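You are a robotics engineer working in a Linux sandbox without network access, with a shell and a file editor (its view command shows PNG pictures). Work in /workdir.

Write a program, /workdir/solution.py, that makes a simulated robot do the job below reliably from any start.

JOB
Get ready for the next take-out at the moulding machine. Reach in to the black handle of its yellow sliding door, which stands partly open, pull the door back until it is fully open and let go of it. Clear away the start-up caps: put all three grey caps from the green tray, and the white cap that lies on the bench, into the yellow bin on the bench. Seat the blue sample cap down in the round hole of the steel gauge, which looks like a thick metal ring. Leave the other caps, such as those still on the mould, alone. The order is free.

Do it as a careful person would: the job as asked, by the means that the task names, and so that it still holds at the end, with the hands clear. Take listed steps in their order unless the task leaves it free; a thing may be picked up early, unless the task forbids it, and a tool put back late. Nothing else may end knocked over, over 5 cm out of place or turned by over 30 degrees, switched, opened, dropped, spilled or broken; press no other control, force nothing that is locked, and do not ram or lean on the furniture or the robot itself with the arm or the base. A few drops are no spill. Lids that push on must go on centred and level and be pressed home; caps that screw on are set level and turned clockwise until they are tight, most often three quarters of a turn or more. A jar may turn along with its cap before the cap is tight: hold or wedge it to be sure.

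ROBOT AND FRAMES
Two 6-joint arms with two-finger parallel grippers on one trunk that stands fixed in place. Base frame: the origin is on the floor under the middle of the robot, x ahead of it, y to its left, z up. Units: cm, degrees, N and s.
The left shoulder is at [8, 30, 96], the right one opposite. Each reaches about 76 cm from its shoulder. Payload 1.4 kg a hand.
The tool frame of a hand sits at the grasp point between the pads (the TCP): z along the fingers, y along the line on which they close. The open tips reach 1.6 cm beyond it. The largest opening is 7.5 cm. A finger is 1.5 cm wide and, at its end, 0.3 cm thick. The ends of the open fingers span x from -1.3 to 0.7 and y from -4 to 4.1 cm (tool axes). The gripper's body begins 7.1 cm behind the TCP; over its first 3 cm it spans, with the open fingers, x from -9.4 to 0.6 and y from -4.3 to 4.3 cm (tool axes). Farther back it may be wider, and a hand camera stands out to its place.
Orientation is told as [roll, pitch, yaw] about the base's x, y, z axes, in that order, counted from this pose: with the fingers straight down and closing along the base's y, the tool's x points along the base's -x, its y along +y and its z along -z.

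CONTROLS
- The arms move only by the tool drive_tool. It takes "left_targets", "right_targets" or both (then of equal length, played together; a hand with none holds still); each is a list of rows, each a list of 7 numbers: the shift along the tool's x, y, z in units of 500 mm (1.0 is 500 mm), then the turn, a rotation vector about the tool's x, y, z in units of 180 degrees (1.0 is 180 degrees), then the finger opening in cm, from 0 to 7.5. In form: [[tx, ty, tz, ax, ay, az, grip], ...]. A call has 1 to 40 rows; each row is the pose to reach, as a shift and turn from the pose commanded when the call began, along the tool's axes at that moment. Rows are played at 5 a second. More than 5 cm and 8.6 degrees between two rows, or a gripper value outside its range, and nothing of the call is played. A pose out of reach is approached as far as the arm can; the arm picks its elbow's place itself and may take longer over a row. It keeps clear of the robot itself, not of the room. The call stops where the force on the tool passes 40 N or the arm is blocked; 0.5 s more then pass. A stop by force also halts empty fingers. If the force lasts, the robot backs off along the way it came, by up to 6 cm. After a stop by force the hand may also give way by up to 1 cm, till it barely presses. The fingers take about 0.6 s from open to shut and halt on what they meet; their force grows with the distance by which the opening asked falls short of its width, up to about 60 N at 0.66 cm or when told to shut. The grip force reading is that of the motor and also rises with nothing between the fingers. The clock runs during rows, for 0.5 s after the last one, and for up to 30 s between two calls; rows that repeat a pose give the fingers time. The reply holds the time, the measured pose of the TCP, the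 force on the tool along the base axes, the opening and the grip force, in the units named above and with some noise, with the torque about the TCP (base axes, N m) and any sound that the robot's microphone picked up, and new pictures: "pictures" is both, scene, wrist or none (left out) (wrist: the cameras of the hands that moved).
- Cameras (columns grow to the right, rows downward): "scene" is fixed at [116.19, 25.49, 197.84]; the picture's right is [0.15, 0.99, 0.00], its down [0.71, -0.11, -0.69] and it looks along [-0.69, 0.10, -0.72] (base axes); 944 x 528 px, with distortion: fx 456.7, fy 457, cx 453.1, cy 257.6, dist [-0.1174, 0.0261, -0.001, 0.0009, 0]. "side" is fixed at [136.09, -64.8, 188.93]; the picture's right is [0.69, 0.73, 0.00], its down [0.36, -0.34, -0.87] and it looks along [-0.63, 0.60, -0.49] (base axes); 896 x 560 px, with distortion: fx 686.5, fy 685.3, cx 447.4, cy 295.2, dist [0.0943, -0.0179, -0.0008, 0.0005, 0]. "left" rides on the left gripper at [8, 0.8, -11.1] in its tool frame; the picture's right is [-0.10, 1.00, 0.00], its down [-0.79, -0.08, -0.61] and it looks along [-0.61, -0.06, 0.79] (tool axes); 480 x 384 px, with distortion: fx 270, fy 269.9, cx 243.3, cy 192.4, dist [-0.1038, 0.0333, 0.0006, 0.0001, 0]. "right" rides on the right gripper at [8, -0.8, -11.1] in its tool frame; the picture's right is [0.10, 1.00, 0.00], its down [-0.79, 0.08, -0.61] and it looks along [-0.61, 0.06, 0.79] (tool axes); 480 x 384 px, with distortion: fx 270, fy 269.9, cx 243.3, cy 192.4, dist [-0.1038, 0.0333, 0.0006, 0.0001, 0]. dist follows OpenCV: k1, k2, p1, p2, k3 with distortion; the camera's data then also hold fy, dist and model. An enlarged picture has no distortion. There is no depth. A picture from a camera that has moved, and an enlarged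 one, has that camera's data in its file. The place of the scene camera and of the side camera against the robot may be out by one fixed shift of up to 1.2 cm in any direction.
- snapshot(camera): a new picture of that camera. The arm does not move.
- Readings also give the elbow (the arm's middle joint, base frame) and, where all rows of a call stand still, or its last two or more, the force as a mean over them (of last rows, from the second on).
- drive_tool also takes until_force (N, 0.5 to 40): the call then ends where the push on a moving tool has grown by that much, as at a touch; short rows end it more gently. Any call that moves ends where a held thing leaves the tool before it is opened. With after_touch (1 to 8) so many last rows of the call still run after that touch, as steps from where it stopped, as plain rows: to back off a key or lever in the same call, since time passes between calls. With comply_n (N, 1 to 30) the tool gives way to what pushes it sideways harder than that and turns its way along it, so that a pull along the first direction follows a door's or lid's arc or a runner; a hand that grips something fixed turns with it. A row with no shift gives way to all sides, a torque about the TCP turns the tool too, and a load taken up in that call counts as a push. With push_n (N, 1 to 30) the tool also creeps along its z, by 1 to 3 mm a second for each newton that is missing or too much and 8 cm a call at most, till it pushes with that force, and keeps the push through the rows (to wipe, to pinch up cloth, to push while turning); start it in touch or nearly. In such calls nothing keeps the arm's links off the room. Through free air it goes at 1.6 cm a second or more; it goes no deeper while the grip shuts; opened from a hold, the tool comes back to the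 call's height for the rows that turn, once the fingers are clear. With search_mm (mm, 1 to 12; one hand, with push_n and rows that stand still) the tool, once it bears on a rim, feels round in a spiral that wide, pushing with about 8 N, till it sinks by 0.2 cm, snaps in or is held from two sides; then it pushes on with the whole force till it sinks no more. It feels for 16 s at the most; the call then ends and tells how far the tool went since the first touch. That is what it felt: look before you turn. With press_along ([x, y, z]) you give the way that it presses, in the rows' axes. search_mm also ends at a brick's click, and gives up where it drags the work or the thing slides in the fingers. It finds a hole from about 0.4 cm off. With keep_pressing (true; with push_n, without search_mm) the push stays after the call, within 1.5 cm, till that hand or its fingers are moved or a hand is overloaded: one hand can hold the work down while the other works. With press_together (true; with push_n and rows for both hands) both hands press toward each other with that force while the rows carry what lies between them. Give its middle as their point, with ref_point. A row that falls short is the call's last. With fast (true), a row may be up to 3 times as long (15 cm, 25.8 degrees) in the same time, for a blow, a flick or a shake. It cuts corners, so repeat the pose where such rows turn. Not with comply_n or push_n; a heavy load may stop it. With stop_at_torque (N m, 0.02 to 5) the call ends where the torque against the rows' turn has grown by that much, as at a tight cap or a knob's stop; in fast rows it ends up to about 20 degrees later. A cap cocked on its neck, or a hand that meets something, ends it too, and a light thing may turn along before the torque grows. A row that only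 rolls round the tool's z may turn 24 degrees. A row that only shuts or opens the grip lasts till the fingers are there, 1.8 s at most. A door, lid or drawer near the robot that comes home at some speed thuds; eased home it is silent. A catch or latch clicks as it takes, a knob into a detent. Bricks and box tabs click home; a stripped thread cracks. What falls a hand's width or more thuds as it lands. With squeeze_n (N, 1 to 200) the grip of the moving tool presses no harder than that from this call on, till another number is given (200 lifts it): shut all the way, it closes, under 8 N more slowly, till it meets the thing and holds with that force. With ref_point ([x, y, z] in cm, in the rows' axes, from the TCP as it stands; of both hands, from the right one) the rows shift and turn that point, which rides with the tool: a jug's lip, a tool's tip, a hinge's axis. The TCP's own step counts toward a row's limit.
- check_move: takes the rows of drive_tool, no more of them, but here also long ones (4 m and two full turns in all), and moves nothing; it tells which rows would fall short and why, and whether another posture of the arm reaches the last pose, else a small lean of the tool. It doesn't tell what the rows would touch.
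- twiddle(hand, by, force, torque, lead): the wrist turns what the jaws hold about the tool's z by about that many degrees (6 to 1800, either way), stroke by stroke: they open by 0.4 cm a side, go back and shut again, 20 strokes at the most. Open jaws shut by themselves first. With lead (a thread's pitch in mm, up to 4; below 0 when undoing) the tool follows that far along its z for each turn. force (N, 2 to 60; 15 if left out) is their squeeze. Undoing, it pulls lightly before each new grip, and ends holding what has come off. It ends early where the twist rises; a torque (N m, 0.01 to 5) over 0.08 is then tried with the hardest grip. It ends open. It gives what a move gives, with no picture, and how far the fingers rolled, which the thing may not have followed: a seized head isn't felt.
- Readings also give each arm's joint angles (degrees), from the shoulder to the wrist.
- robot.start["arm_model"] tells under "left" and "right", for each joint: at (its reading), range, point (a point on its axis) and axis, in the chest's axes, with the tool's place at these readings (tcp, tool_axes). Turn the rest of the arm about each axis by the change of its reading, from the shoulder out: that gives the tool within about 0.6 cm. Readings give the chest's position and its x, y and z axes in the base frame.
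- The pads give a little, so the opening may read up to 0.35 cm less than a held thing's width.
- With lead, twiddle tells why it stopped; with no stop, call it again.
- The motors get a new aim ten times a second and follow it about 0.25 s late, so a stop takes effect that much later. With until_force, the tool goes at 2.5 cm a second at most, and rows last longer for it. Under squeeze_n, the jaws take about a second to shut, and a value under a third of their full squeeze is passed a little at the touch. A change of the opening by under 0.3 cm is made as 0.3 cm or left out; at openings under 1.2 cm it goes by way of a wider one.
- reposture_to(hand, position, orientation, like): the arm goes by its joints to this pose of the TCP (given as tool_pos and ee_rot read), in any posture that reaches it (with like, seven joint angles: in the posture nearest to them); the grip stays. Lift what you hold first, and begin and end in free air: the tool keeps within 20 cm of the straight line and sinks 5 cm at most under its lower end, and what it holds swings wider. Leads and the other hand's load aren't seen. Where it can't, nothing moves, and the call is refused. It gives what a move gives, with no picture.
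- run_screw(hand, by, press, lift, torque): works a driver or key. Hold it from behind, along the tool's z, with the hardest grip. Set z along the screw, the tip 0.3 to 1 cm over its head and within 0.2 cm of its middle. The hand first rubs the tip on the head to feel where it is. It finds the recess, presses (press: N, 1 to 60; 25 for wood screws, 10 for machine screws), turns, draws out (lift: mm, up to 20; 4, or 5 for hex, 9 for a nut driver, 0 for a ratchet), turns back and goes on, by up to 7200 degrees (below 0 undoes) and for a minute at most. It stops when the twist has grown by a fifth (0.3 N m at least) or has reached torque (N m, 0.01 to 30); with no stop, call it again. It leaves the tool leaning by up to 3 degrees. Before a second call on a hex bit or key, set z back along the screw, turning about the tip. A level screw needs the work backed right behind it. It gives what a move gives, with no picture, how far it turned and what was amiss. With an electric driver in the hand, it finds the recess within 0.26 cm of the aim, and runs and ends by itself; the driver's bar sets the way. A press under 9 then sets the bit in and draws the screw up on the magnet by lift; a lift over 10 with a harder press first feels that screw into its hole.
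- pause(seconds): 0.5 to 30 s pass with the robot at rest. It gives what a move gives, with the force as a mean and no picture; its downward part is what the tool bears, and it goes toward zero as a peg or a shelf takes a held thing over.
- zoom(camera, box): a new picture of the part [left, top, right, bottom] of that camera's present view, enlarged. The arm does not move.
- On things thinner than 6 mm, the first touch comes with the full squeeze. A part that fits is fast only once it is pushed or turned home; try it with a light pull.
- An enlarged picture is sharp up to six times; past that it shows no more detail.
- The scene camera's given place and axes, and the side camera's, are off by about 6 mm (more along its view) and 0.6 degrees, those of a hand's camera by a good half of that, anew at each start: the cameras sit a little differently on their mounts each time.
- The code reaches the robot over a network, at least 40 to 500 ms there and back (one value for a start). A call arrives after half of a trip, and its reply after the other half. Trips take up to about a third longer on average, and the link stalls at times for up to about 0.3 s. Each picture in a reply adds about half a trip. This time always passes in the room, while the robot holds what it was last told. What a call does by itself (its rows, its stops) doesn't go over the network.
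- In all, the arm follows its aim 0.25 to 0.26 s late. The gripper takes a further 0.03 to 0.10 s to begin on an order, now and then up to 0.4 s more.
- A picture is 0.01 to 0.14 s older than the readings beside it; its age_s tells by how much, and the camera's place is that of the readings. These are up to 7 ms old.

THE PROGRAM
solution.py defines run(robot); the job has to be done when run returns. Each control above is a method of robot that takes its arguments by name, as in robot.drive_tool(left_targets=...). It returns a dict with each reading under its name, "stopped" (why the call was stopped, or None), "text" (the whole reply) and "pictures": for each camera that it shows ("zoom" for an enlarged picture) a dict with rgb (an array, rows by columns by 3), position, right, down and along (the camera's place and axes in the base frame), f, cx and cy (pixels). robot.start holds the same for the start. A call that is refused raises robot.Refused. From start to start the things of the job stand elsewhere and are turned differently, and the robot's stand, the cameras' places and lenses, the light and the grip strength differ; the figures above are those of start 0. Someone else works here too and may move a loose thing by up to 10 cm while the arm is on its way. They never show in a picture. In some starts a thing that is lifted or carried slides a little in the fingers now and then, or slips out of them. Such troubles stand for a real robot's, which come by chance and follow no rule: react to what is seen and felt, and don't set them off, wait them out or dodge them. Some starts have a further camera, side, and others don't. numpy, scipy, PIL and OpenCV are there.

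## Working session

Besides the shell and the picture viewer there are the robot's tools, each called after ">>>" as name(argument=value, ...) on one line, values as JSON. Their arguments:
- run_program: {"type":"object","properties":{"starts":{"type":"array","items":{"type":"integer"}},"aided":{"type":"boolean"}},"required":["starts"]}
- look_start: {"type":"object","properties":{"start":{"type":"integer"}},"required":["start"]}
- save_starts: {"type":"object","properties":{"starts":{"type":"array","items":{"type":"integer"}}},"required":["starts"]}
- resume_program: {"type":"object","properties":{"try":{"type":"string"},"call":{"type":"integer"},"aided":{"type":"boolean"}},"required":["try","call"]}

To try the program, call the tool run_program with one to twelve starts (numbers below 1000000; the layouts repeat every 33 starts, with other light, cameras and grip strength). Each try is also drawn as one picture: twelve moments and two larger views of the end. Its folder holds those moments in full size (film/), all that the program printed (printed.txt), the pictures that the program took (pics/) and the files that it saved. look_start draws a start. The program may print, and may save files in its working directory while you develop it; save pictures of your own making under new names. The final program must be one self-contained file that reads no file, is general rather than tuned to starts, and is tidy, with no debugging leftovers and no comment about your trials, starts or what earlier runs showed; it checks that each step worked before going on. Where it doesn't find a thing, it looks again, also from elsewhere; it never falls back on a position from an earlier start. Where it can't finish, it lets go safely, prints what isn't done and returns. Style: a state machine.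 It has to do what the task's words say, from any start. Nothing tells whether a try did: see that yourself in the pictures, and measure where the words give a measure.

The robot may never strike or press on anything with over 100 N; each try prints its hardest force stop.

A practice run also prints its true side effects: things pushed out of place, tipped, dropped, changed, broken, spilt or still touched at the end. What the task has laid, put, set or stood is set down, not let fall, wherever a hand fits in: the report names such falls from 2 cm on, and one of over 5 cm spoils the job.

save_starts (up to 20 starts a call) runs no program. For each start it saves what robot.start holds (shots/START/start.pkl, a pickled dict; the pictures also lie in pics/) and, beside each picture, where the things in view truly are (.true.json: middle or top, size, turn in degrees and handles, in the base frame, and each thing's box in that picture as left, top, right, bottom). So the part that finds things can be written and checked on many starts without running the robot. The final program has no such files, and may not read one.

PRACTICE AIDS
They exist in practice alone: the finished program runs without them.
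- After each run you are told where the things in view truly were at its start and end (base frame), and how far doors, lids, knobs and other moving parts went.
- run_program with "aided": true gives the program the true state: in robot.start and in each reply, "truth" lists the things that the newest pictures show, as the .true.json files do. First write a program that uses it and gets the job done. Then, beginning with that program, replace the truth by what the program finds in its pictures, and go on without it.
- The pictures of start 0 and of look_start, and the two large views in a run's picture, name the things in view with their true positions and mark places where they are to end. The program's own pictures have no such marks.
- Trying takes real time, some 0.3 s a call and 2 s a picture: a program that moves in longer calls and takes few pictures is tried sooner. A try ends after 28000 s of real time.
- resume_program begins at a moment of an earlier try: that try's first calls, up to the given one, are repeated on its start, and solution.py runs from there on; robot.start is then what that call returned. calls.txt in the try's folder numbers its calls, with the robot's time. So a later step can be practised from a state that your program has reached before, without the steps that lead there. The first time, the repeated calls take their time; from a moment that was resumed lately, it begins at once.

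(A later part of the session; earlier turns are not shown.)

```bash
cd /workdir && cat parts/3_door* parts/4_scene*
```

```text
# ----------------------------------------------------------------------------- the door

class Door(Frame):
    """The sliding door.  Its frame has the base's axes and lies in the middle of the handle's bar."""

    HEIGHT = 122.2                                      # of the bar's middle above the floor
    FACE, FRONT, WINDOW = 5.1, 6.3, -10.8               # y of the yellow face; x of its front edge and of the window
    BOTTOM, SILL, LINTEL = -39.6, -13.0, 35.6           # z of the door's lower edge and of the window's edges
    HANDLE = np.array([[0, FACE, -11.6], [0, 0, -8.4], [0, 0, 8.4], [0, FACE, 11.6]])
    RADIUS = 1.55
    RANGE = (5.0, 33.0, HEIGHT - 2.5), (90.0, 80.0, HEIGHT + 2.5)
    WALL = 3.0                                          # y beyond which everything counts as machine

    def __init__(self, belief):
        super().__init__(belief, pose(self.RANGE[1]))
        self.shape, self.found = None, False

    @property
    def wall(self):
        return self.place[1] + self.WALL

    @classmethod
    def borders(cls, step):
        """Points along the borders of the yellow face, and their outward normals."""
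        lines = (((cls.FRONT, cls.BOTTOM + 2), (cls.FRONT, cls.LINTEL), (1, 0)),
                 ((cls.WINDOW, cls.SILL + 2), (cls.WINDOW, cls.LINTEL - 2), (-1, 0)),
                 ((cls.WINDOW - 2, cls.SILL), (cls.WINDOW - 25, cls.SILL), (0, 1)),
                 ((cls.WINDOW - 2, cls.LINTEL), (cls.WINDOW - 15, cls.LINTEL), (0, -1)),
                 ((cls.FRONT - 2, cls.BOTTOM), (cls.FRONT - 17, cls.BOTTOM), (0, -1)))
        rows = np.vstack([np.linspace((*a, *normal), (*b, *normal), int(length(np.subtract(b, a)) / step) + 1)
                          for a, b, normal in lines])
        return np.insert(rows[:, :2], 1, cls.FACE, 1), np.insert(rows[:, 2:], 1, 0, 1)

    @classmethod
    def spine(cls, step):
        """Points along the middle of the handle, and its direction at each."""
        pieces = [(np.linspace(a, b, int(length(b - a) / step) + 2)[1:-1], (b - a) / length(b - a))
                  for a, b in zip(cls.HANDLE, cls.HANDLE[1:])]
        return np.vstack([points for points, _ in pieces]), np.vstack([points * 0 + way for points, way in pieces])

    def outline(self, eye):
        """The edges of the yellow paint, as seen from a point in the door's frame."""
        points, normals = self.borders(1.2)
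        sight = (eye - points) / length(eye - points)[:, None]
        spine, along = self.spine(0.7)
        open_view = length(np.cross(spine - points[:, None], sight[:, None])).min(1) > self.RADIUS + 0.5
        rows = [np.c_[points, np.cross(normals, (0, 1, 0)), normals][open_view]]
        aside = np.cross(along, eye - spine)
        aside /= length(aside)[:, None]
        for normals in (aside, -aside):
            points = spine - self.RADIUS * normals
            behind = eye + (points - eye) * ((self.FACE - eye[1]) / (points[:, 1] - eye[1]))[:, None]
            sight = (eye - points) / length(eye - points)[:, None]
            alone = length(np.cross(spine - points[:, None], sight[:, None])).min(1) > self.RADIUS - 0.1
            rows.append(np.c_[points, along, normals][alone & (behind[:, 0] < self.FRONT - 0.4) & (behind[:, 0] > self.WINDOW + 0.4)])
        rows = np.vstack(rows)
        return Edges([np.c_[rows, np.tile((0, PAINT), (len(rows), 1))]])

    def seek(self, view):
        """The handle's place at which the picture best shows the door's pattern of yellow; None if it does not."""
        paint = tint(view.image, "yellow") * ramp(view.image.max(-1), 50, 90) * 2 - 1
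        layers = np.dstack([cv2.GaussianBlur(paint, (0, 0), 1.5) * view.free, view.free])
        (points, normals), spine = self.borders(4.0), self.spine(1.5)[0]
        probes = np.vstack([points + k * normals for k in (-0.6, -1.5, -4.0, 0.6, 1.8, 4.5)] + [spine])
        signs = np.r_[np.repeat((1, 1, 1, -1, -1, -1), len(points)), np.full(len(spine), -3)]

        def cost(places):
            seen = sample(layers, view.project(places[:, None] + probes))
            return -(seen[..., 0] @ signs) / np.maximum(seen[..., 1] @ np.abs(signs) + 20, 130)

        at, least = search(cost, *self.RANGE, 4800, 7)
        return at if least < -0.45 else None

    def fit(self, view):
        """Follow the edges from the present pose; tells whether they fit."""
        fit, reach = Fit(view, [self]), view.scale(self.place)
        for reaches in ((2 * reach, 2 * reach, reach), (reach, reach / 2, 3, 2)):
            self.shape = self.outline(place(view.camera.pose) - self.place)
            fit.refine(reaches)
        good = fit.quality[self] > 0.68 and fit.share[self] > 0.25
        fit.keep() if good else fit.undo()
        return good

    def observe(self, view):
        """Find the door in a picture of a hand's camera, first where it was; tells whether it is seen."""
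        self.loosen(0.7)
        if self.found and self.fit(view):
            return True
        at, last = self.seek(view), self.pose
        if at is not None:
            self.reset(pose(at), 2.0)
            if self.fit(view):
                self.found = True
                return True
            self.reset(last, 1.0)
        return False

    def clearance(self, points):
        """Distance of points from the machine's side and from the handle."""
        x, y, z = np.moveaxis(points - self.place.astype(points.dtype), -1, 0)
        handle = np.sqrt(x ** 2 + np.minimum(y, 0) ** 2 + np.maximum(np.abs(z) - 11, 0) ** 2) - self.RADIUS
        return np.minimum(self.WALL - y, handle)


# ----------------------------------------------------------------------------- what is where

GOOD_FIT, SURE_FIT = 0.58, 0.7          # enough to follow a thing, and enough to believe in a new one
BALL = np.vstack([np.eye(3), -np.eye(3), block((-0.6, 0.6), (-0.6, 0.6), (-0.6, 0.6))])


class Find(NamedTuple):
    """Where a shape appears in a picture, whether that is sure, and how well it fits."""
    pose: np.ndarray
    sure: bool
    score: float


class Scene:
    """The things on the bench and the true poses of hands and cameras, as the pictures show them."""

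    def __init__(self, start, arms):
        self.belief, self.arms, self.things, self.held = Belief(), arms, [], None
        self.door = Door(self.belief)
        self.hands = {side: Frame(self.belief, arms[side].pose, 0.35, 2.0) for side in SIDES}
        self.last_look = {side: arms[side].pose for side in SIDES}
        self.cameras = {}
        for name, picture in start["pictures"].items():
            if name in SIDES:
                mount = inverse(arms[name].pose) @ camera_pose(picture)
                self.cameras[name] = Frame(self.belief, mount, 0.3, 0.35, parent=self.hands[name])
            else:
                self.cameras[name] = Frame(self.belief, camera_pose(picture), 0.9, 0.5)
        self.trial = Thing(self.belief, "trial", CAP, pose())
        self.calibrated, self.most_in_bin = set(), 0

    def all(self, kind):
        return [thing for thing in self.things if thing.kind == kind and not thing.lost]

    def one(self, kind):
        return next(iter(self.all(kind)), None)

    def standing(self):
        return [thing for thing in self.things if not thing.lost]

    def floor_at(self, point):
        """The height at which a cap stands at this place."""
        under = [thing for thing in self.all("tray") + self.all("bin") + self.all("gauge")
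                 if thing.holds(point, -thing.shape.wall - 1.0)]
        return BENCH + (under[0].shape.floor if under else 0.0)

    def perched(self, point):
        """Whether a cap at this place would be in or on the gauge or on a wall, so that its height and tilt are open."""
        return any(thing.shape.aside(carry(inverse(thing.pose), point[None]))[0] < CAP.corner - 0.6
                   for thing in self.all("tray") + self.all("gauge"))

    def sample_rise(self):
        """How far the blue cap stands above the floor of the gauge's hole; infinite unless it is in the hole."""
        gauge, blue = self.one("gauge"), self.one("blue")
        if not (gauge and blue and length((blue.place - gauge.place)[:2]) < 0.6 and tilt(blue.pose) < 7):
            return np.inf
        rise = blue.place[2] - gauge.place[2] - GAUGE.floor
        return rise if rise < GAUGE.height - GAUGE.floor - 0.5 else np.inf

    def hand(self, side):
        """Where a hand truly is."""
        return self.arms[side].pose @ self.hands[side].correction()

    def reading_for(self, side, T):
        """What a hand's pose reads when it truly is at T."""
        return T @ inverse(self.hands[side].correction())

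    def view(self, name, picture):
        """Wrap a new picture and mask the robot in it."""
        for side in SIDES:
            self.hands[side].nominal = self.arms[side].pose
        view = View(picture, self.cameras[name])
        if name in SIDES:
            self.hands[name].nominal = camera_pose(picture) @ inverse(self.cameras[name].nominal)
            self.drift(name)
            if name not in self.calibrated and "dist" in picture:
                self.calibrate(name, view)
        for side in SIDES:
            T, own = self.hands[side].pose, side == name
            for part in hand_parts(self.arms[side].gap, camera=not own):
                view.hide(carry(T, part), 0.2 if own else 1.5)
            if not own:
                for centre, radius in zip(place_arm(side, self.arms[side].joints)[1], LINK_RADIUS):
                    view.hide(centre + radius * BALL, 1.0)
        return view

    def drift(self, side):
        """A hand's error changes with its posture: let the estimate fade with the way since the last look."""
        before, now = self.last_look[side], self.hands[side].nominal
        way = length(place(now) - place(before)) + 40 * length(turn_between(before, now)) + 1
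        kept, slot, belief = np.exp(-way / np.repeat((90.0, 600.0), 3)), self.hands[side].slot, self.belief
        belief.mean[slot] *= kept
        belief.cov[slot] *= kept[:, None]
        belief.cov[:, slot] *= kept
        self.hands[side].loosen(0.35 * np.sqrt(1 - kept[:3] ** 2), 2.0 * np.sqrt(1 - kept[3:] ** 2))
        self.last_look[side] = now

    def calibrate(self, side, view):
        """Find how the camera sits on the hand, from the outlines of the fingers."""
        self.trial.shape = finger_edges(self.arms[side].gap)
        self.trial.reset(pose(), parent=self.hands[side])
        fit = Fit(view, [self.trial]).refine((18, 14, 10, 7, 5, 3, 3))
        if fit.quality[self.trial] > 0.65:
            fit.keep()
            self.calibrated.add(side)
        else:
            fit.undo()

    def observe(self, view, focus=None):
        """Update everything from a view.  The place of the thing in focus is taken from this view alone."""
        eye = view.camera.pose
        area = np.array(WORK_AREA)
        if view.camera.parent:
            reach = min(45.0, 3.2 * (eye[2, 3] - BENCH))
            area = np.clip(np.repeat(place(eye)[:2], 2) + reach * np.array([-1, 1, -1, 1]),
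                           np.repeat(area[0::2], 2), np.repeat(area[1::2], 2))
        area[3] = min(area[3], self.door.wall - 2)
        for thing in self.things:
            thing.seen = False
        if self.held:
            self.observe_held(view)
        if focus:
            focus.loosen((0.7, 0.7, 0), (0, 0, 0 if focus.shape.round else 2))
        self.observe_boxes(view, area)
        if min(area[1] - area[0], area[3] - area[2]) > 10:
            self.observe_rounds(view, area)

    def observe_held(self, view):
        """Fit the cap in the hand, which may have slid there, and then mask it."""
        cap = self.held
        if view.camera.parent is cap.parent:
            cap.loosen((0.3, 0.1, 0.3), (4, 8, 0))
            fit = Fit(view, [cap]).refine((20, 14, 10, 7, 5, 3, 2))
            cap.seen = fit.quality[cap] > GOOD_FIT and fit.share[cap] > 0.3
            fit.keep() if cap.seen else fit.undo()
        view.hide(carry(cap.pose, CAP_POINTS), 0.15 if cap.seen else 0.8)

    def observe_boxes(self, view, area):
        sightings = {}
        for kind, shape, colour in (("tray", TRAY, "green"), ("bin", BIN, "yellow")):
            if view.camera.pose[2, 3] > BENCH + shape.height + 14 and (T := find_box(view, shape, colour, area)) is not None:
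                finds = [self.confirm(view, shape, guess) for guess in [T] + [box.pose for box in self.all(kind)]]
                self.claim(kind, max(filter(None, finds), key=lambda find: find.score, default=None), sightings)
        self.absorb(view, sightings, self.all("tray") + self.all("bin"))

    def claim(self, kind, find, sightings):
        """Take a find for the only thing of its kind, unless that plainly stands elsewhere."""
        thing = next((thing for thing in self.things if thing.kind == kind), None)
        if find and find.sure and not thing:
            thing = self.add(kind, find.pose)
        if find and thing and length(thing.place - place(find.pose)) < (3.5 if not find.sure else 99 if thing.lost else 15):
            flipped = axes(find.pose)[:, 0] @ axes(thing.pose)[:, 0] < 0
            sightings[thing] = find._replace(pose=find.pose @ pose(axes=spin(2, 180 * flipped)))

    def observe_rounds(self, view, area):
        gauges, caps = find_rounds(view, area)
        sightings, finds, binned, taken = {}, [], [], []
        for xy in gauges[:3]:
            if not sightings and not any(box.holds((*xy, 0), 2.0) for box in self.all("tray") + self.all("bin")):
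                self.claim("gauge", self.confirm(view, GAUGE, pose((*xy, BENCH))), sightings)
        rings = [place(find.pose) for find in sightings.values()] or [gauge.place for gauge in self.all("gauge")]
        caps = [self.confirm(view, CAP, pose((*xy, self.floor_at((*xy, 0))))) for xy in caps]
        for find in sorted(filter(None, caps), key=lambda find: -find.score):
            at, colour = place(find.pose), cap_colour(view, find.pose)
            if colour and all(length(at - other) > 4.8 for other in taken + rings * (colour == "plain")):
                taken.append(at)
                if colour == "plain" and any(box.holds(at) for box in self.all("bin")):
                    binned.append(at)
                else:
                    finds.append((colour, find))
        self.pair_caps(view, finds, sightings)
        self.absorb(view, sightings, self.all("gauge") + self.all("plain") + self.all("blue"))
        self.note_binned(binned)

    def pair_caps(self, view, finds, sightings):
        """Tell which known cap each find is: the one at its place, else one that has left its place, else a new one."""
        for limit in (2.8, 99.0):
            while pairs := [(gap, k, n) for k, (colour, find) in enumerate(finds) for n, cap in enumerate(self.things)
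                            if cap.kind == colour and cap not in sightings
                            and (gap := length(cap.place - place(find.pose))) < limit
                            and (limit < 3 or find.sure and (cap.lost or gap < 15 and self.in_plain_sight(view, cap)))]:
                _, k, n = min(pairs)
                sightings[self.things[n]] = finds.pop(k)[1]
        for colour, find in finds:
            if find.sure:
                sightings[self.add(colour, find.pose)] = find

    def note_binned(self, places):
        """Move the caps known to be in the bin to where caps are seen there."""
        caps = self.all("binned")
        self.most_in_bin = max(self.most_in_bin, len(places))
        while places and caps:
            _, k, n = min((length(cap.place - at), k, n) for k, at in enumerate(places) for n, cap in enumerate(caps))
            self.leave_in_bin(caps.pop(n), places.pop(k))
        for at in places:
            self.leave_in_bin(self.add("binned", pose(at)), at)

    def leave_in_bin(self, cap, at):
        box = self.one("bin")
        cap.kind, cap.lost = "binned", False
        cap.reset(inverse(box.pose) @ pose((*at[:2], BENCH + BIN.floor)), parent=box)

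    def take(self, cap, side, aside):
        """A hand has shut on a cap, which now lies so far aside along the closing line."""
        hand = self.hand(side)
        own = inverse(hand) @ pose(cap.place, spin(2, np.degrees(np.arctan2(-hand[0, 1], hand[1, 1]))))
        own[1, 3] = aside
        cap.reset(own, parent=self.hands[side])
        self.things.remove(cap)
        self.held = cap

    def let_go(self, side):
        """The cap has left the hand; it is expected right below."""
        cap, self.held = self.held, None
        middle = carry(self.hand(side) @ cap.own, MIDDLE)[0]
        self.things.append(cap)
        self.put(cap, pose(middle), 1.0)
        return cap

    def add(self, kind, T):
        thing = Thing(self.belief, kind, {"tray": TRAY, "bin": BIN, "gauge": GAUGE}.get(kind, CAP), T)
        self.things.append(thing)
        self.put(thing, T, 3.0)
        return thing

    def put(self, thing, T, spread):
        """Forget where a thing was: it stands at about this pose."""
        heading = 0.0 if thing.shape.round else np.degrees(np.arctan2(T[1, 0], T[0, 0]))
        height = self.floor_at(place(T)) if thing.shape is CAP else BENCH
        thing.reset(pose((T[0, 3], T[1, 3], height), spin(2, heading)),
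                    (spread, spread, 0.05), (0, 0, 0 if thing.shape.round else 3 * spread))
        if thing.shape is CAP and self.perched(place(T)):
            thing.loosen((0, 0, 1.2), (10, 10, 0))
        thing.lost = False

    def in_plain_sight(self, view, thing):
        """Whether this view would surely show the thing at its place."""
        sight = place(view.camera.pose) - thing.place - thing.shape.height * UP
        rim = visible_edges(view, thing, self.standing())[thing.shape.kinds == RIM]
        return sight[2] > 0.35 * length(sight) and rim.mean() > (0.75 if thing.shape.round else 0.45)

    def confirm(self, view, shape, T):
        """Fit a shape to the edges near a rough pose; None if it does not fit."""
        sight = place(view.camera.pose) - place(T) - shape.height * UP
        if sight[2] < 0.27 * length(sight):
            return None
        self.trial.shape = shape
        self.trial.reset(T, (1.0, 1.0, 0.15), (0, 0, 0 if shape.round else 3))
        if shape is CAP and self.perched(place(T)):
            self.trial.loosen((0, 0, 1.2), (10, 10, 0))
        reach = float(np.clip((0.35 if shape.round else 0.8) * view.scale(place(T)), 3, 12))
        others = [thing for thing in self.standing() if thing.shape is not shape and thing.shape.height >= shape.height]
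        fit = Fit(view, [self.trial], others).refine(np.geomspace(reach, 2, 4))
        seen = inverse(view.camera.pose) @ self.trial.pose
        fit.undo()
        quality, share = fit.quality[self.trial], fit.share[self.trial] / (1.0 if shape.round else 0.7)
        if quality < GOOD_FIT or share < 0.45:
            return None
        sure = quality > SURE_FIT and share > 0.7 and sight[2] > 0.5 * length(sight)
        return Find(view.camera.pose @ seen, sure, quality + 0.5 * fit.footing[self.trial])

    def absorb(self, view, sightings, expected):
        """Fit the sighted things, and the others expected in view, all together with the camera."""
        fresh = set()
        for thing, find in list(sightings.items()):
            fit = Fit(view, [thing]).seed({thing: find.pose})
            moved = fit.surprise() > 16
            fit.undo()
            if thing.lost or moved and find.sure:
                self.put(thing, find.pose, 3.0)
                fresh.add(thing)
            elif moved:
                del sightings[thing]
        things = list(sightings) + [thing for thing in expected if thing not in sightings]
        while things:
            fit = Fit(view, things, self.standing())
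            seeds = {thing: find.pose for thing, find in sightings.items() if thing in things}
            fit = fit.seed(seeds).refine((6, 4, 3, 2, 2)) if seeds else fit.refine((14, 10, 7, 5, 3, 2, 2))
            poor = [thing for thing in things if fit.quality[thing] < GOOD_FIT or fit.share[thing] < 0.2]
            if not any(fit.share[thing] for thing in poor):
                fit.keep()
                things = [thing for thing in things if thing not in poor]
                break
            fit.undo()
            for thing in poor:
                if thing in sightings and sightings[thing].sure and thing not in fresh:
                    self.put(thing, sightings[thing].pose, 3.0)
                    fresh.add(thing)
                else:
                    things.remove(thing)
        for thing in things:
            thing.seen, thing.sightings = True, thing.sightings + 1
        for thing in expected:
            if not thing.seen and thing not in sightings and self.in_plain_sight(view, thing):
                thing.lost = True
```

```bash
cd /workdir && sed -n 28,80p parts/2_vision.py; cat parts/5_arm.py parts/6_plan.py
```

```text
        self.loosen(shift, degrees)

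    def loosen(self, shift=0.0, degrees=0.0):
        self.belief.cov[self.slot, self.slot] += np.r_[shift * np.ones(3), np.radians(degrees) * np.ones(3)] ** 2

    def correction(self):
        values = self.belief.mean[self.slot]
        return pose(values[:3], cv2.Rodrigues(values[3:])[0])

    @property
    def own(self):
        return self.nominal @ self.correction()

    @property
    def pose(self):
        return self.parent.pose @ self.own if self.parent else self.own

    @property
    def place(self):
        return place(self.pose)

    def slots(self):
        return np.r_[self.slot, self.parent.slots()] if self.parent else self.slot


class Thing(Frame):
    """Something with a shape; its frame lies in the middle of its underside."""

    def __init__(self, belief, kind, shape, *args, **kwargs):
        super().__init__(belief, *args, **kwargs)
        self.kind, self.shape = kind, shape
        self.lost = False       # a camera should have seen it at its place, and did not
        self.seen = False       # the newest picture showed it
        self.fallen = False     # it slipped from a hand, and may lie either way up
        self.sightings = 0

    @property
    def colour(self):
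        return {"tray": "green", "bin": "yellow", "blue": "blue"}.get(self.kind)

    def holds(self, point, margin=0.0):
        """Whether a point lies within the outer wall, seen from above."""
        return self.shape.beyond(carry(inverse(self.pose), np.atleast_2d(point)))[0] < margin


# ----------------------------------------------------------------------------- pictures

def camera_pose(picture):
    return pose(picture["position"], Rotation.from_matrix(
        np.c_[picture["right"], picture["down"], picture["along"]]).as_matrix())


def sample(image, pixels):


# ----------------------------------------------------------------------------- driving an arm

FRICTION_LAG = np.array([0.15, 0.65, 0.48, 0.25, 0.35, 0.27])     # degrees by which each joint trails its aim


class Arm:
    """One arm: its readings, and moves along joint paths that make up for the joints' friction."""

    def __init__(self, robot, side):
        self.robot, self.side = robot, side
        self.read(robot.start)
        self.aim, self.aim_known, self.grip = self.pose, False, float(np.clip(self.gap, 0, WIDEST))
        self.lag, self.bias = FRICTION_LAG.copy(), np.zeros(6)

    def read(self, reply):
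        self.reply, side = reply, self.side
        turned = Rotation.from_euler("xyz", reply[f"{side}_ee_rot"], degrees=True).as_matrix()
        self.pose = pose(reply[f"{side}_tool_pos"], turned @ FINGERS_DOWN)
        self.gap, self.force = reply[f"{side}_finger_gap"], np.array(reply[f"{side}_wrist_force"])
        read = reply[f"{side}_joint angles"]
        sign = -1 if side == "left" else 1
        coarse = np.array([sign * read[0], read[1], read[3], read[4], sign * (90 - read[5]), sign * read[6]])
        fine = solve_arm(side, self.pose)
        self.joints = fine if np.abs(fine - coarse).max() < 0.5 else coarse

    def anchor(self):
        """In free air, command the present pose outright, so that the aim is known exactly again."""
        astray = length(place(self.aim) - place(self.pose)) > 2.5 or length(turn_between(self.aim, self.pose)) > 0.1
        if astray or not self.aim_known:
            reply, side, here = self.reply, self.side, self.pose
            try:
                self.read(self.robot.reposture_to(hand=side, position=list(reply[f"{side}_tool_pos"]),
                                                  orientation=list(reply[f"{side}_ee_rot"]),
                                                  like=list(reply[f"{side}_joint angles"])))
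                self.aim, self.aim_known = here, True
            except self.robot.Refused:
                pass

    def drive(self, aims, grip=None, **options):
        """Play one row for each aim; tells whether all were played."""
        self.grip = self.grip if grip is None else grip
        for first in range(0, len(aims), 40):
            part = np.array(aims[first:first + 40])
            rows = np.c_[place(inverse(self.aim) @ part) / 50, turn_between(self.aim, part) / np.pi,
                         np.full(len(part), self.grip)]
            self.read(self.robot.drive_tool(**{f"{self.side}_targets": rows.tolist()}, **options))
            if self.reply["stopped"]:
                self.aim, self.aim_known = self.pose, False
                return False
            self.aim = part[-1]
        return True

    def follow(self, legs, step=3.0, grip=None, free=True):
        """Go along legs (joint paths), easing in and out of each, by at most step cm a row."""
        path = [self.joints]
        for leg in legs:
            leg = np.vstack([path[-1], leg])
            poses = place_arm(self.side, leg)[0]
            way = np.r_[0, np.cumsum(np.maximum(length(np.diff(place(poses), axis=0)) / step,
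                                                length(turn_between(poses[:-1], poses[1:])) / 0.1) + 1e-6)]
            shares = np.linspace(0, 1, int(1.3 * way[-1]) + 2)[1:]
            shares = (shares + shares ** 2 * (3 - 2 * shares)) / 2
            path += list(np.stack([np.interp(shares * way[-1], way, column) for column in leg.T], 1))
        sense, joints = np.zeros(6), []
        for before, after in zip(path, path[1:]):
            sense = np.clip(sense + (after - before) / 0.12, -1, 1)
            joints.append(np.clip(after + self.bias + sense * self.lag, JOINT_LOW - 1, JOINT_HIGH + 1))
        aims = list(place_arm(self.side, np.array(joints))[0])
        ease = length(place(aims[0]) - place(self.aim)) / 4 + length(turn_between(self.aim, aims[0])) / 0.13
        aims = list(between(self.aim, aims[0], np.linspace(0, 1, int(ease) + 2)[1:-1])) + aims if ease > 1 else aims
        done = self.drive(aims + aims[-1:], grip)
        if done and free and self.aim_known:
            short = np.clip(path[-1] - self.joints, -0.5, 0.5) * (np.abs(sense) == 1)
            self.bias = np.clip(self.bias + 0.15 * short, -0.6, 0.6)
            self.lag = np.clip(self.lag + 0.15 * short * sense, 0.3 * FRICTION_LAG, 2 * FRICTION_LAG)
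        return done

    def line(self, start, goal):
        """The joint path of a straight way between two poses, or None if it leaves the reach."""
        path = solve_arm(self.side, between(start, goal, np.linspace(0, 1, int(length(place(goal) - place(start))) + 3)[1:]))
        return path if joint_room(path).min() > -1 else None

    def go(self, goal, step=1.0, grip=None, free=True):
        """Go straight to a pose."""
        path = self.line(self.pose, goal)
        return path is not None and self.follow([path], step, grip, free)

    def settle(self, goal, tolerance=0.15, tries=3):
        """Correct the last millimetres to a pose."""
        for _ in range(tries):
            if length(place(goal) - place(self.pose)) > tolerance:
                self.go(goal)

    def relax(self):
        """Take the aim back to where the hand is, so that it no longer presses on anything."""
        way = length(place(self.pose) - place(self.aim)) / 0.6 + length(turn_between(self.aim, self.pose)) / 0.03
        self.drive(list(between(self.aim, self.pose, np.linspace(0, 1, int(way) + 2)[1:])))

    def open(self, gap):
        self.drive([self.aim] * 4, gap)

    def shut(self, squeeze):
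        self.drive([self.aim] * 5, 0.0, squeeze_n=squeeze)


# ----------------------------------------------------------------------------- planning

FAR = 5.0                                                   # clearances are not told apart beyond this
STAND = (18.5, 44.0, 89.5)                                  # how far the robot's own stand reaches in x, y and z
PAD = np.array([0.0, 0.0, 0.8])                             # the point between the pads that takes hold of a cap
SHAFT = (0.0, 2.5, 5.0, 8.0, 11.5)                          # heights passed on the way out of the bin
PARK = {"left": np.array([0.0, -10, 80, 60, 0, 0]), "right": np.array([-50.0, -10, 80, 60, 0, 0])}     # joint angles
DOOR_TRAVEL = 36.0                                          # the pull for which the arm's reach is planned

# The cap enters the gauge canted, low edge first.  That edge draws the gauge along a little, which centres the two,
# while the cap is turned level.  Each stage: the cant, and how far the edge is past the bore's wall and over the top.
SEATING = ((18, -0.8, 0.9), (18, -0.8, -0.55), (18, 0.4, -0.55), (9, 0.9, -0.6), (0, 1.4, -0.7), (0, 0.3, -1.45))


class Grip(NamedTuple):
    """A way to hold a cap."""
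    opening: float      # before taking hold
    released: float     # the opening that lets go
    aside: float        # of the cap's middle from the pads, along the closing line
    depth: float        # of the pads below the cap's rim
    squeeze: float
    gaps: tuple         # the readings between which the fingers hold the cap

    def pose(self, at, heading, lean):
        """The hand's pose on a cap that stands at a place."""
        R = hand_axes(heading, lean)
        return pose(at + (CAP.height - self.depth) * UP - self.aside * R[..., 1] - R @ PAD, R)


PINCHES = [Grip(2.2, 1.5, aside, 0.6, 20.0, (0.1, 1.4)) for aside in (2.75, -2.75)]      # by the wall
CLASP = Grip(WIDEST, 6.5, 0.0, 0.6, 20.0, (4.8, 6.2))                                     # round the outside
HIGH_CLASP = CLASP._replace(released=7.2, depth=0.1, squeeze=28.0)                        # leaves the lower part free


def search(cost, low, high, count=1200, rounds=5):
    """The cheapest point of a box and its cost, by sampling that closes in on the best few."""
    rng, low, high = np.random.default_rng(0), np.array(low, float), np.array(high, float)
    points = rng.uniform(low, high, (count, len(low)))
    costs = cost(points)
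    for k in range(rounds):
        best = np.argsort(costs)[:16 // (k + 1) + 1]
        near = np.repeat(points[best], count // 4 // len(best), 0)
        near = np.clip(near + rng.normal(size=near.shape) * (high - low) * 0.08 * 0.6 ** k, low, high)
        points, costs = np.vstack([points[best], near]), np.r_[costs[best], cost(near)]
    return points[costs.argmin()], costs.min()


def lack(value, wanted):
    """The square of the share by which a value falls short of what is wanted."""
    return np.maximum(1 - value / wanted, 0) ** 2


def lifted(side, T, rise):
    """Poses straight above the given ones, leaning further forward where the arm needs it to reach."""
    outward = (place(T) - SHOULDER[side]) * (1, 1, 0)
    hinge = np.cross(outward / length(outward)[..., None], UP)
    tries = np.array([pose(place(T) + np.multiply.outer(rise, UP), turn(hinge * np.radians(extra)) @ axes(T))
                      for extra in (0, 3, 6, 10, 15, 22, 30)])
    room = np.minimum(joint_room(solve_arm(side, tries)), 5)
    return np.take_along_axis(tries, room.argmax(0)[None, ..., None, None], 0)[0]


class Planner:
    """Finds poses and ways for one arm that it reaches and that keep clear of everything."""

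    def __init__(self, scene, side):
        self.scene, self.side, self.arm = scene, side, scene.arms[side]
        self.other = SIDES[side == "left"]

    def joints(self, T):
        return solve_arm(self.side, self.scene.reading_for(self.side, T))

    def lifted(self, T, rise):
        return lifted(self.side, self.scene.reading_for(self.side, T), rise) @ self.scene.hands[self.side].correction()

    def point_room(self, points, skip=()):
        """Least distance of each row of points from the things, the machine and the robot's stand."""
        points = points.astype(np.float32)
        x, y, z = np.moveaxis(points, -1, 0)
        room = np.minimum(np.maximum(np.maximum(x - STAND[0], np.abs(y) - STAND[1]), z - STAND[2]), FAR)
        room = np.minimum(room, self.scene.door.clearance(points))
        for thing in self.scene.standing():
            if thing not in skip:
                (cx, cy, cz), span = thing.place, length(thing.shape.half) + FAR
                near = (z < cz + thing.shape.height + FAR) & (np.abs(x - cx) < span) & (np.abs(y - cy) < span)
                local = carry(inverse(thing.pose).astype(np.float32), points[near])
                harmless = 0.7 * (thing.kind == "binned")
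                room[near] = np.minimum(room[near], thing.shape.clearance(local) + harmless)
        return room.min(-1)

    def link_room(self, q):
        """Least distance of the arm's links from the machine, the bench things and the other, parked arm."""
        balls = place_arm(self.side, q)[1]
        room = np.minimum(balls[..., 2] - (BENCH + TRAY.height), self.scene.door.clearance(balls))
        for box in self.scene.all("bin"):
            room = np.minimum(room, BIN.clearance(carry(inverse(box.pose), balls)))
        hand, theirs = place_arm(self.other, PARK[self.other])
        theirs = np.vstack([theirs, carry(hand, np.array([[-3, 0, -4.0]]))])
        room = np.minimum(room, length(balls[..., None, :] - theirs).min(-1) - 12)
        return np.minimum((room - LINK_RADIUS).min(-1), FAR)

    def room(self, T, gap, held=None, skip=()):
        """Clearance of the arm at hand poses, with a cap at the pose `held` in the hand; below zero out of reach."""
        q = self.joints(T)
        room = np.full(len(T), -9.0)
        ok = joint_room(q) > 0
        if ok.any():
            points = carry(T[ok], hand_points(round(gap * 2) / 2))
            room[ok] = np.minimum.reduce([self.point_room(points, skip), self.link_room(q[ok]),
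                                          points[..., 2].min(-1) - BENCH + 0.3])
            if held is not None:
                points = carry(T[ok] @ held, CAP_POINTS)
                room[ok] = np.minimum.reduce([room[ok], self.point_room(points, skip) + 0.5,
                                              points[..., 2].min(-1) - BENCH + 0.6])
        return room

    def strain(self, T):
        """A cost for postures near the limits of the joints; very high beyond them."""
        q = self.joints(T)
        room = joint_room(q)
        return np.where(room > 1.5, 2 * lack(room, 16) + np.nan_to_num(q[:, 4] / 60) ** 2 + np.nan_to_num(q[:, 5] / 110) ** 2, 500)

    def route(self, goal, gap, held=None, skip=()):
        """Legs of a clear way from the present pose to a goal, going over things where needed; None if there is none."""
        here = self.scene.hand(self.side)
        ends = self.room(np.array([here, goal]), gap, held, skip)
        best = (-np.inf, None)
        rises = sorted(((a, b) for a in (0, 3, 6, 10, 15) for b in (0, 3, 6, 10, 15)), key=sum)
        for detour in (False, True):
            for first, last in rises:
                up, down = self.lifted(here, float(first)), self.lifted(goal, float(last))
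                stops = [self.arm.joints, self.joints(up), self.joints(down), self.joints(goal)]
                if detour:
                    stops.insert(2, np.r_[(stops[1][0] + stops[2][0]) / 2, 0, 85, 50, 0, 0])
                if joint_room(np.array(stops[1:])).min() < 0:
                    continue
                legs = [np.linspace(a, b, int(np.abs(b - a).max() / 1.5) + 3)[1:] for a, b in zip(stops, stops[1:])
                        if np.abs(b - a).max() > 0.6] or [stops[-1][None]]
                poses = place_arm(self.side, np.vstack(legs))[0] @ self.scene.hands[self.side].correction()
                wanted = np.minimum.reduce([np.full(len(poses), 2.2)] + [
                    min(end, 2.2) - 0.3 + 0.25 * length((place(poses) - place(T))[:, :2]) for end, T in zip(ends, (here, goal))])
                spare = (self.room(poses, gap, held, skip) - wanted).min()
                if spare >= 0:
                    return legs
                best = max(best, (spare, legs), key=lambda option: option[0])
        return best[1] if best[0] > -0.8 else None

    def lookout(self, point, gap, held=None, distance=27.0, aside=0.0):
        """A hand pose from which the camera sees a point well, as steeply as the reach allows."""
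        mount = self.scene.cameras[self.side].own
        bearing = np.degrees(np.arctan2(*(point - SHOULDER[self.side])[1::-1]))

        def poses(x):
            R = hand_axes(x[:, 0], x[:, 1])
            sight = R @ (-np.sin(0.28), 0, np.cos(0.28))
            return pose(point - x[:, 2:] * sight - R @ place(mount), R)

        def cost(x):
            T = poses(x)
            return (self.strain(T) + 30 * lack(self.room(T, gap, held), 4.5) + (x[:, 1] / 25) ** 2
                    + ((x[:, 0] - bearing - aside) / 25) ** 2 + ((x[:, 2] - distance) / 6) ** 2)

        x, least = search(cost, (bearing - 60, -20, distance - 5), (bearing + 60, 50, distance + 25), 400, 3)
        return poses(x[None])[0] if least < 40 else None

    def grasp(self, cap, grip, lean=15.0, firmness=0.3, seat=None):
        """The cost, heading and lean of the best grasp on a cap; a hand that leans alike must also reach a seat."""
        def ease(T, gap, skip):
            above = self.lifted(T, 4.5)
            return (self.strain(T) + self.strain(above)) / 2 + 60 * lack(self.room(T, gap, skip=skip), 1.3)

        def cost(x):
            total = ease(grip.pose(cap.place, x[:, 0], x[:, 1]), grip.opening, [cap]) + firmness * ((x[:, 1] - lean) / 10) ** 2
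            if seat:
                total += ease(grip.pose(seat.place + 2.2 * UP, x[:, 2], x[:, 1]), 6.5, [cap, seat])
            return total

        x, least = search(cost, (-160, -25, -160), (160, 60, 160), 1200 if seat else 600, 4)
        return least, x[0], x[1]

    def rise_needed(self, points, margin):
        """How far each row of points has to go up to clear the bin's floor and everything else."""
        points = points.astype(np.float32)
        rise = BENCH + BIN.floor + margin / 2 - points[..., 2]
        for thing in self.scene.standing():
            keep, top = margin / 2 if thing.kind == "binned" else margin, thing.place[2] + thing.shape.height
            near = (points[..., 2] < top + keep) & (np.abs(points[..., :2] - thing.place[:2].astype(np.float32))
                                                    < length(thing.shape.half) + keep).all(-1)
            aside = np.maximum(thing.shape.aside(carry(inverse(thing.pose).astype(np.float32), points[near])), 0)
            over = top + np.sqrt(np.maximum(keep ** 2 - aside ** 2, 0)) - points[near, 2]
            rise[near] = np.maximum(rise[near], np.where(aside < keep, over, -9))
        return rise.max(-1)

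    def drop(self, held, gap):
        """The cost and hand pose of the best way to set a held cap down in the bin."""
        box, middle = self.scene.one("bin"), carry(held, MIDDLE)[0]
        bearing = np.degrees(np.arctan2(*(box.place - SHOULDER[self.side])[1::-1]))

        def poses(x):
            R = hand_axes(bearing + x[:, 2], x[:, 3]) @ spin(2, x[:, 4])
            T = pose(carry(box.pose, np.pad(x[:, :2], ((0, 0), (0, 1))) + MIDDLE + BIN.floor * UP) - R @ middle, R)
            ok, fall = joint_room(self.joints(shifted(T, 2 * UP))) > 0, np.full(len(x), 99.0)
            fall[ok] = np.maximum(self.rise_needed(carry(T[ok], hand_points(gap)), 1.0),
                                  self.rise_needed(carry(T[ok] @ held, CAP_POINTS), 0.5))
            return shifted(T, fall[:, None] * UP), fall

        def cost(x):
            T, fall = poses(x)
            total = 3 * fall + 8 * np.maximum(fall - 1.4, 0) + 15 * np.maximum(fall - 3.8, 0)
            total += (tilt(T @ held) / 40) ** 4 + 0.6 * (8 - length(x[:, :2])) + self.strain(T) / 2
            best = np.argsort(total)[:60]
            total += 200
            total[best] += (self.strain(self.lifted(T[best], SHAFT[-1])) / 2 - 200
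                            + 60 * lack(self.link_room(np.nan_to_num(self.joints(T[best]))), 1.0)
                            + sum(60 * lack(self.room(self.lifted(T[best], rise), gap, held), 0.9) for rise in SHAFT[2:4]))
            return total

        reach = BIN.half - BIN.wall - CAP.half - 0.3
        x, least = search(cost, (*-reach, -45, 0, -90), (*reach, 45, 70, 90), 4800, 7)
        return least, poses(x[None])[0][0]

    def stand(self, held, gap, point, within):
        """A hand pose that stands a held cap amid the known things, if possible within a distance of a point."""
        scene = self.scene
        known = np.vstack([carry(thing.pose, thing.shape.plan) for thing in scene.standing() if thing.sightings > 1])
        bench = ConvexHull(known[:, :2]).equations

        def poses(x):
            at = np.c_[x[:, :2], [scene.floor_at((*xy, 0)) + 0.3 for xy in x[:, :2]]]
            return pose(at, spin(2, x[:, 2])) @ inverse(held)

        def cost(x):
            T, at = poses(x), np.c_[x[:, :2], np.full(len(x), BENCH + 1.0)]
            inside = -(x[:, :2] @ bench[:, :2].T + bench[:, 2]).max(1)
            return (self.strain(T) + self.strain(self.lifted(T, 4.5)) + 60 * lack(self.room(T, gap, held), 1.0)
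                    + 60 * lack(inside, 3.5) + 30 * lack(self.point_room(at[:, None]), FAR)
                    + np.maximum(length(at - point) - within, 0) / 2)

        x, least = search(cost, (*known.min(0)[:2], -180), (*known.max(0)[:2], 180), 1600, 5)
        return poses(x[None])[0] if least < 60 else None

    def seating(self, held, heading, way):
        """The hand's poses at the stages of seating a cap that has this heading, its low edge so far round from it."""
        top = pose(self.scene.one("gauge").place + GAUGE.height * UP, spin(2, heading + way))
        from_edge = pose((-CAP.corner, 0, 0), spin(2, -way)) @ inverse(held)
        return np.array([top @ pose((CAP.corner + past, 0, over), spin(1, cant)) @ from_edge for cant, past, over in SEATING])

    def seat(self, held):
        """The heading and way with which the arm best seats a held cap; None if it cannot."""
        gauge = self.scene.one("gauge")

        def cost(x):
            stages = self.seating(held, x[:, 0], x[:, 1])
            drawn = carry(pose(gauge.place + UP, spin(2, x[:, 0] + x[:, 1])), GAUGE.plan[::4] + (1.5, 0, 0))
            return (np.mean([self.strain(T) for T in (*stages, self.lifted(stages[0], 2.5), self.lifted(stages[-1], 5.0))], 0)
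                    + sum(30 * lack(self.room(T, HIGH_CLASP.released, skip=[gauge]), 1.2) for T in stages[[1, -1]])
                    + 3 * lack(self.point_room(drawn, [gauge]), 1.5) + 3 * np.cos(np.radians(x[:, 1])) ** 2)

        x, least = search(cost, (-180, -180), (180, 180), 800, 4)
        return x if least < 45 else None

    def press(self, cap):
        """The hand's pose with the tips of the shut fingers on the floor of a cap that is seated in the gauge."""
        def poses(x):
            R = hand_axes(x[:, 0], x[:, 1])
            return pose((*cap.place[:2], BENCH + GAUGE.floor + CAP.floor) - 1.6 * R[..., 2], R)

        def cost(x):
            return self.strain(poses(x)) + self.strain(self.lifted(poses(x), 6.0)) + (x[:, 1] / 15) ** 2

        return poses(search(cost, (-90, 0), (90, 50), 300, 3)[0][None])[0]

    def pull(self):
        """The hand's pose on the door's handle, such that the arm can follow the door all the way; None if it cannot."""
        door = self.scene.door

        def poses(x):
            return pose(door.place + x[:, 2:] * UP, hand_axes(x[:, 0], x[:, 1]))

        def cost(x):
            T = poses(x)
            stops = [shifted(T, (-back, 0, 0)) for back in np.linspace(0, DOOR_TRAVEL, 7)]
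            stops = [shifted(T, -9 * T[:, :3, 2])] + stops + [shifted(stops[-2], -5 * T[:, :3, 2])]
            q = np.nan_to_num([self.joints(stop) for stop in stops])
            face = door.place[1] + door.FACE - carry(T, hand_points(6.5))[..., 1].max(1)
            return (np.mean([self.strain(stop) for stop in stops], 0) + 30 * lack(self.link_room(q).min(0), 2.0)
                    + (np.diff(q[1:-1], axis=0) ** 2).sum((0, 2)) / 70 ** 2 + 30 * lack(face, 1.6)
                    + ((x[:, 0] - 65) / 40) ** 2 + ((x[:, 1] - 90) / 30) ** 2 + (x[:, 2] / 6) ** 2)

        x, least = search(cost, (5, 55, -5), (100, 120, 5), 800, 5)
        return poses(x[None])[0] if least < 45 else None
```

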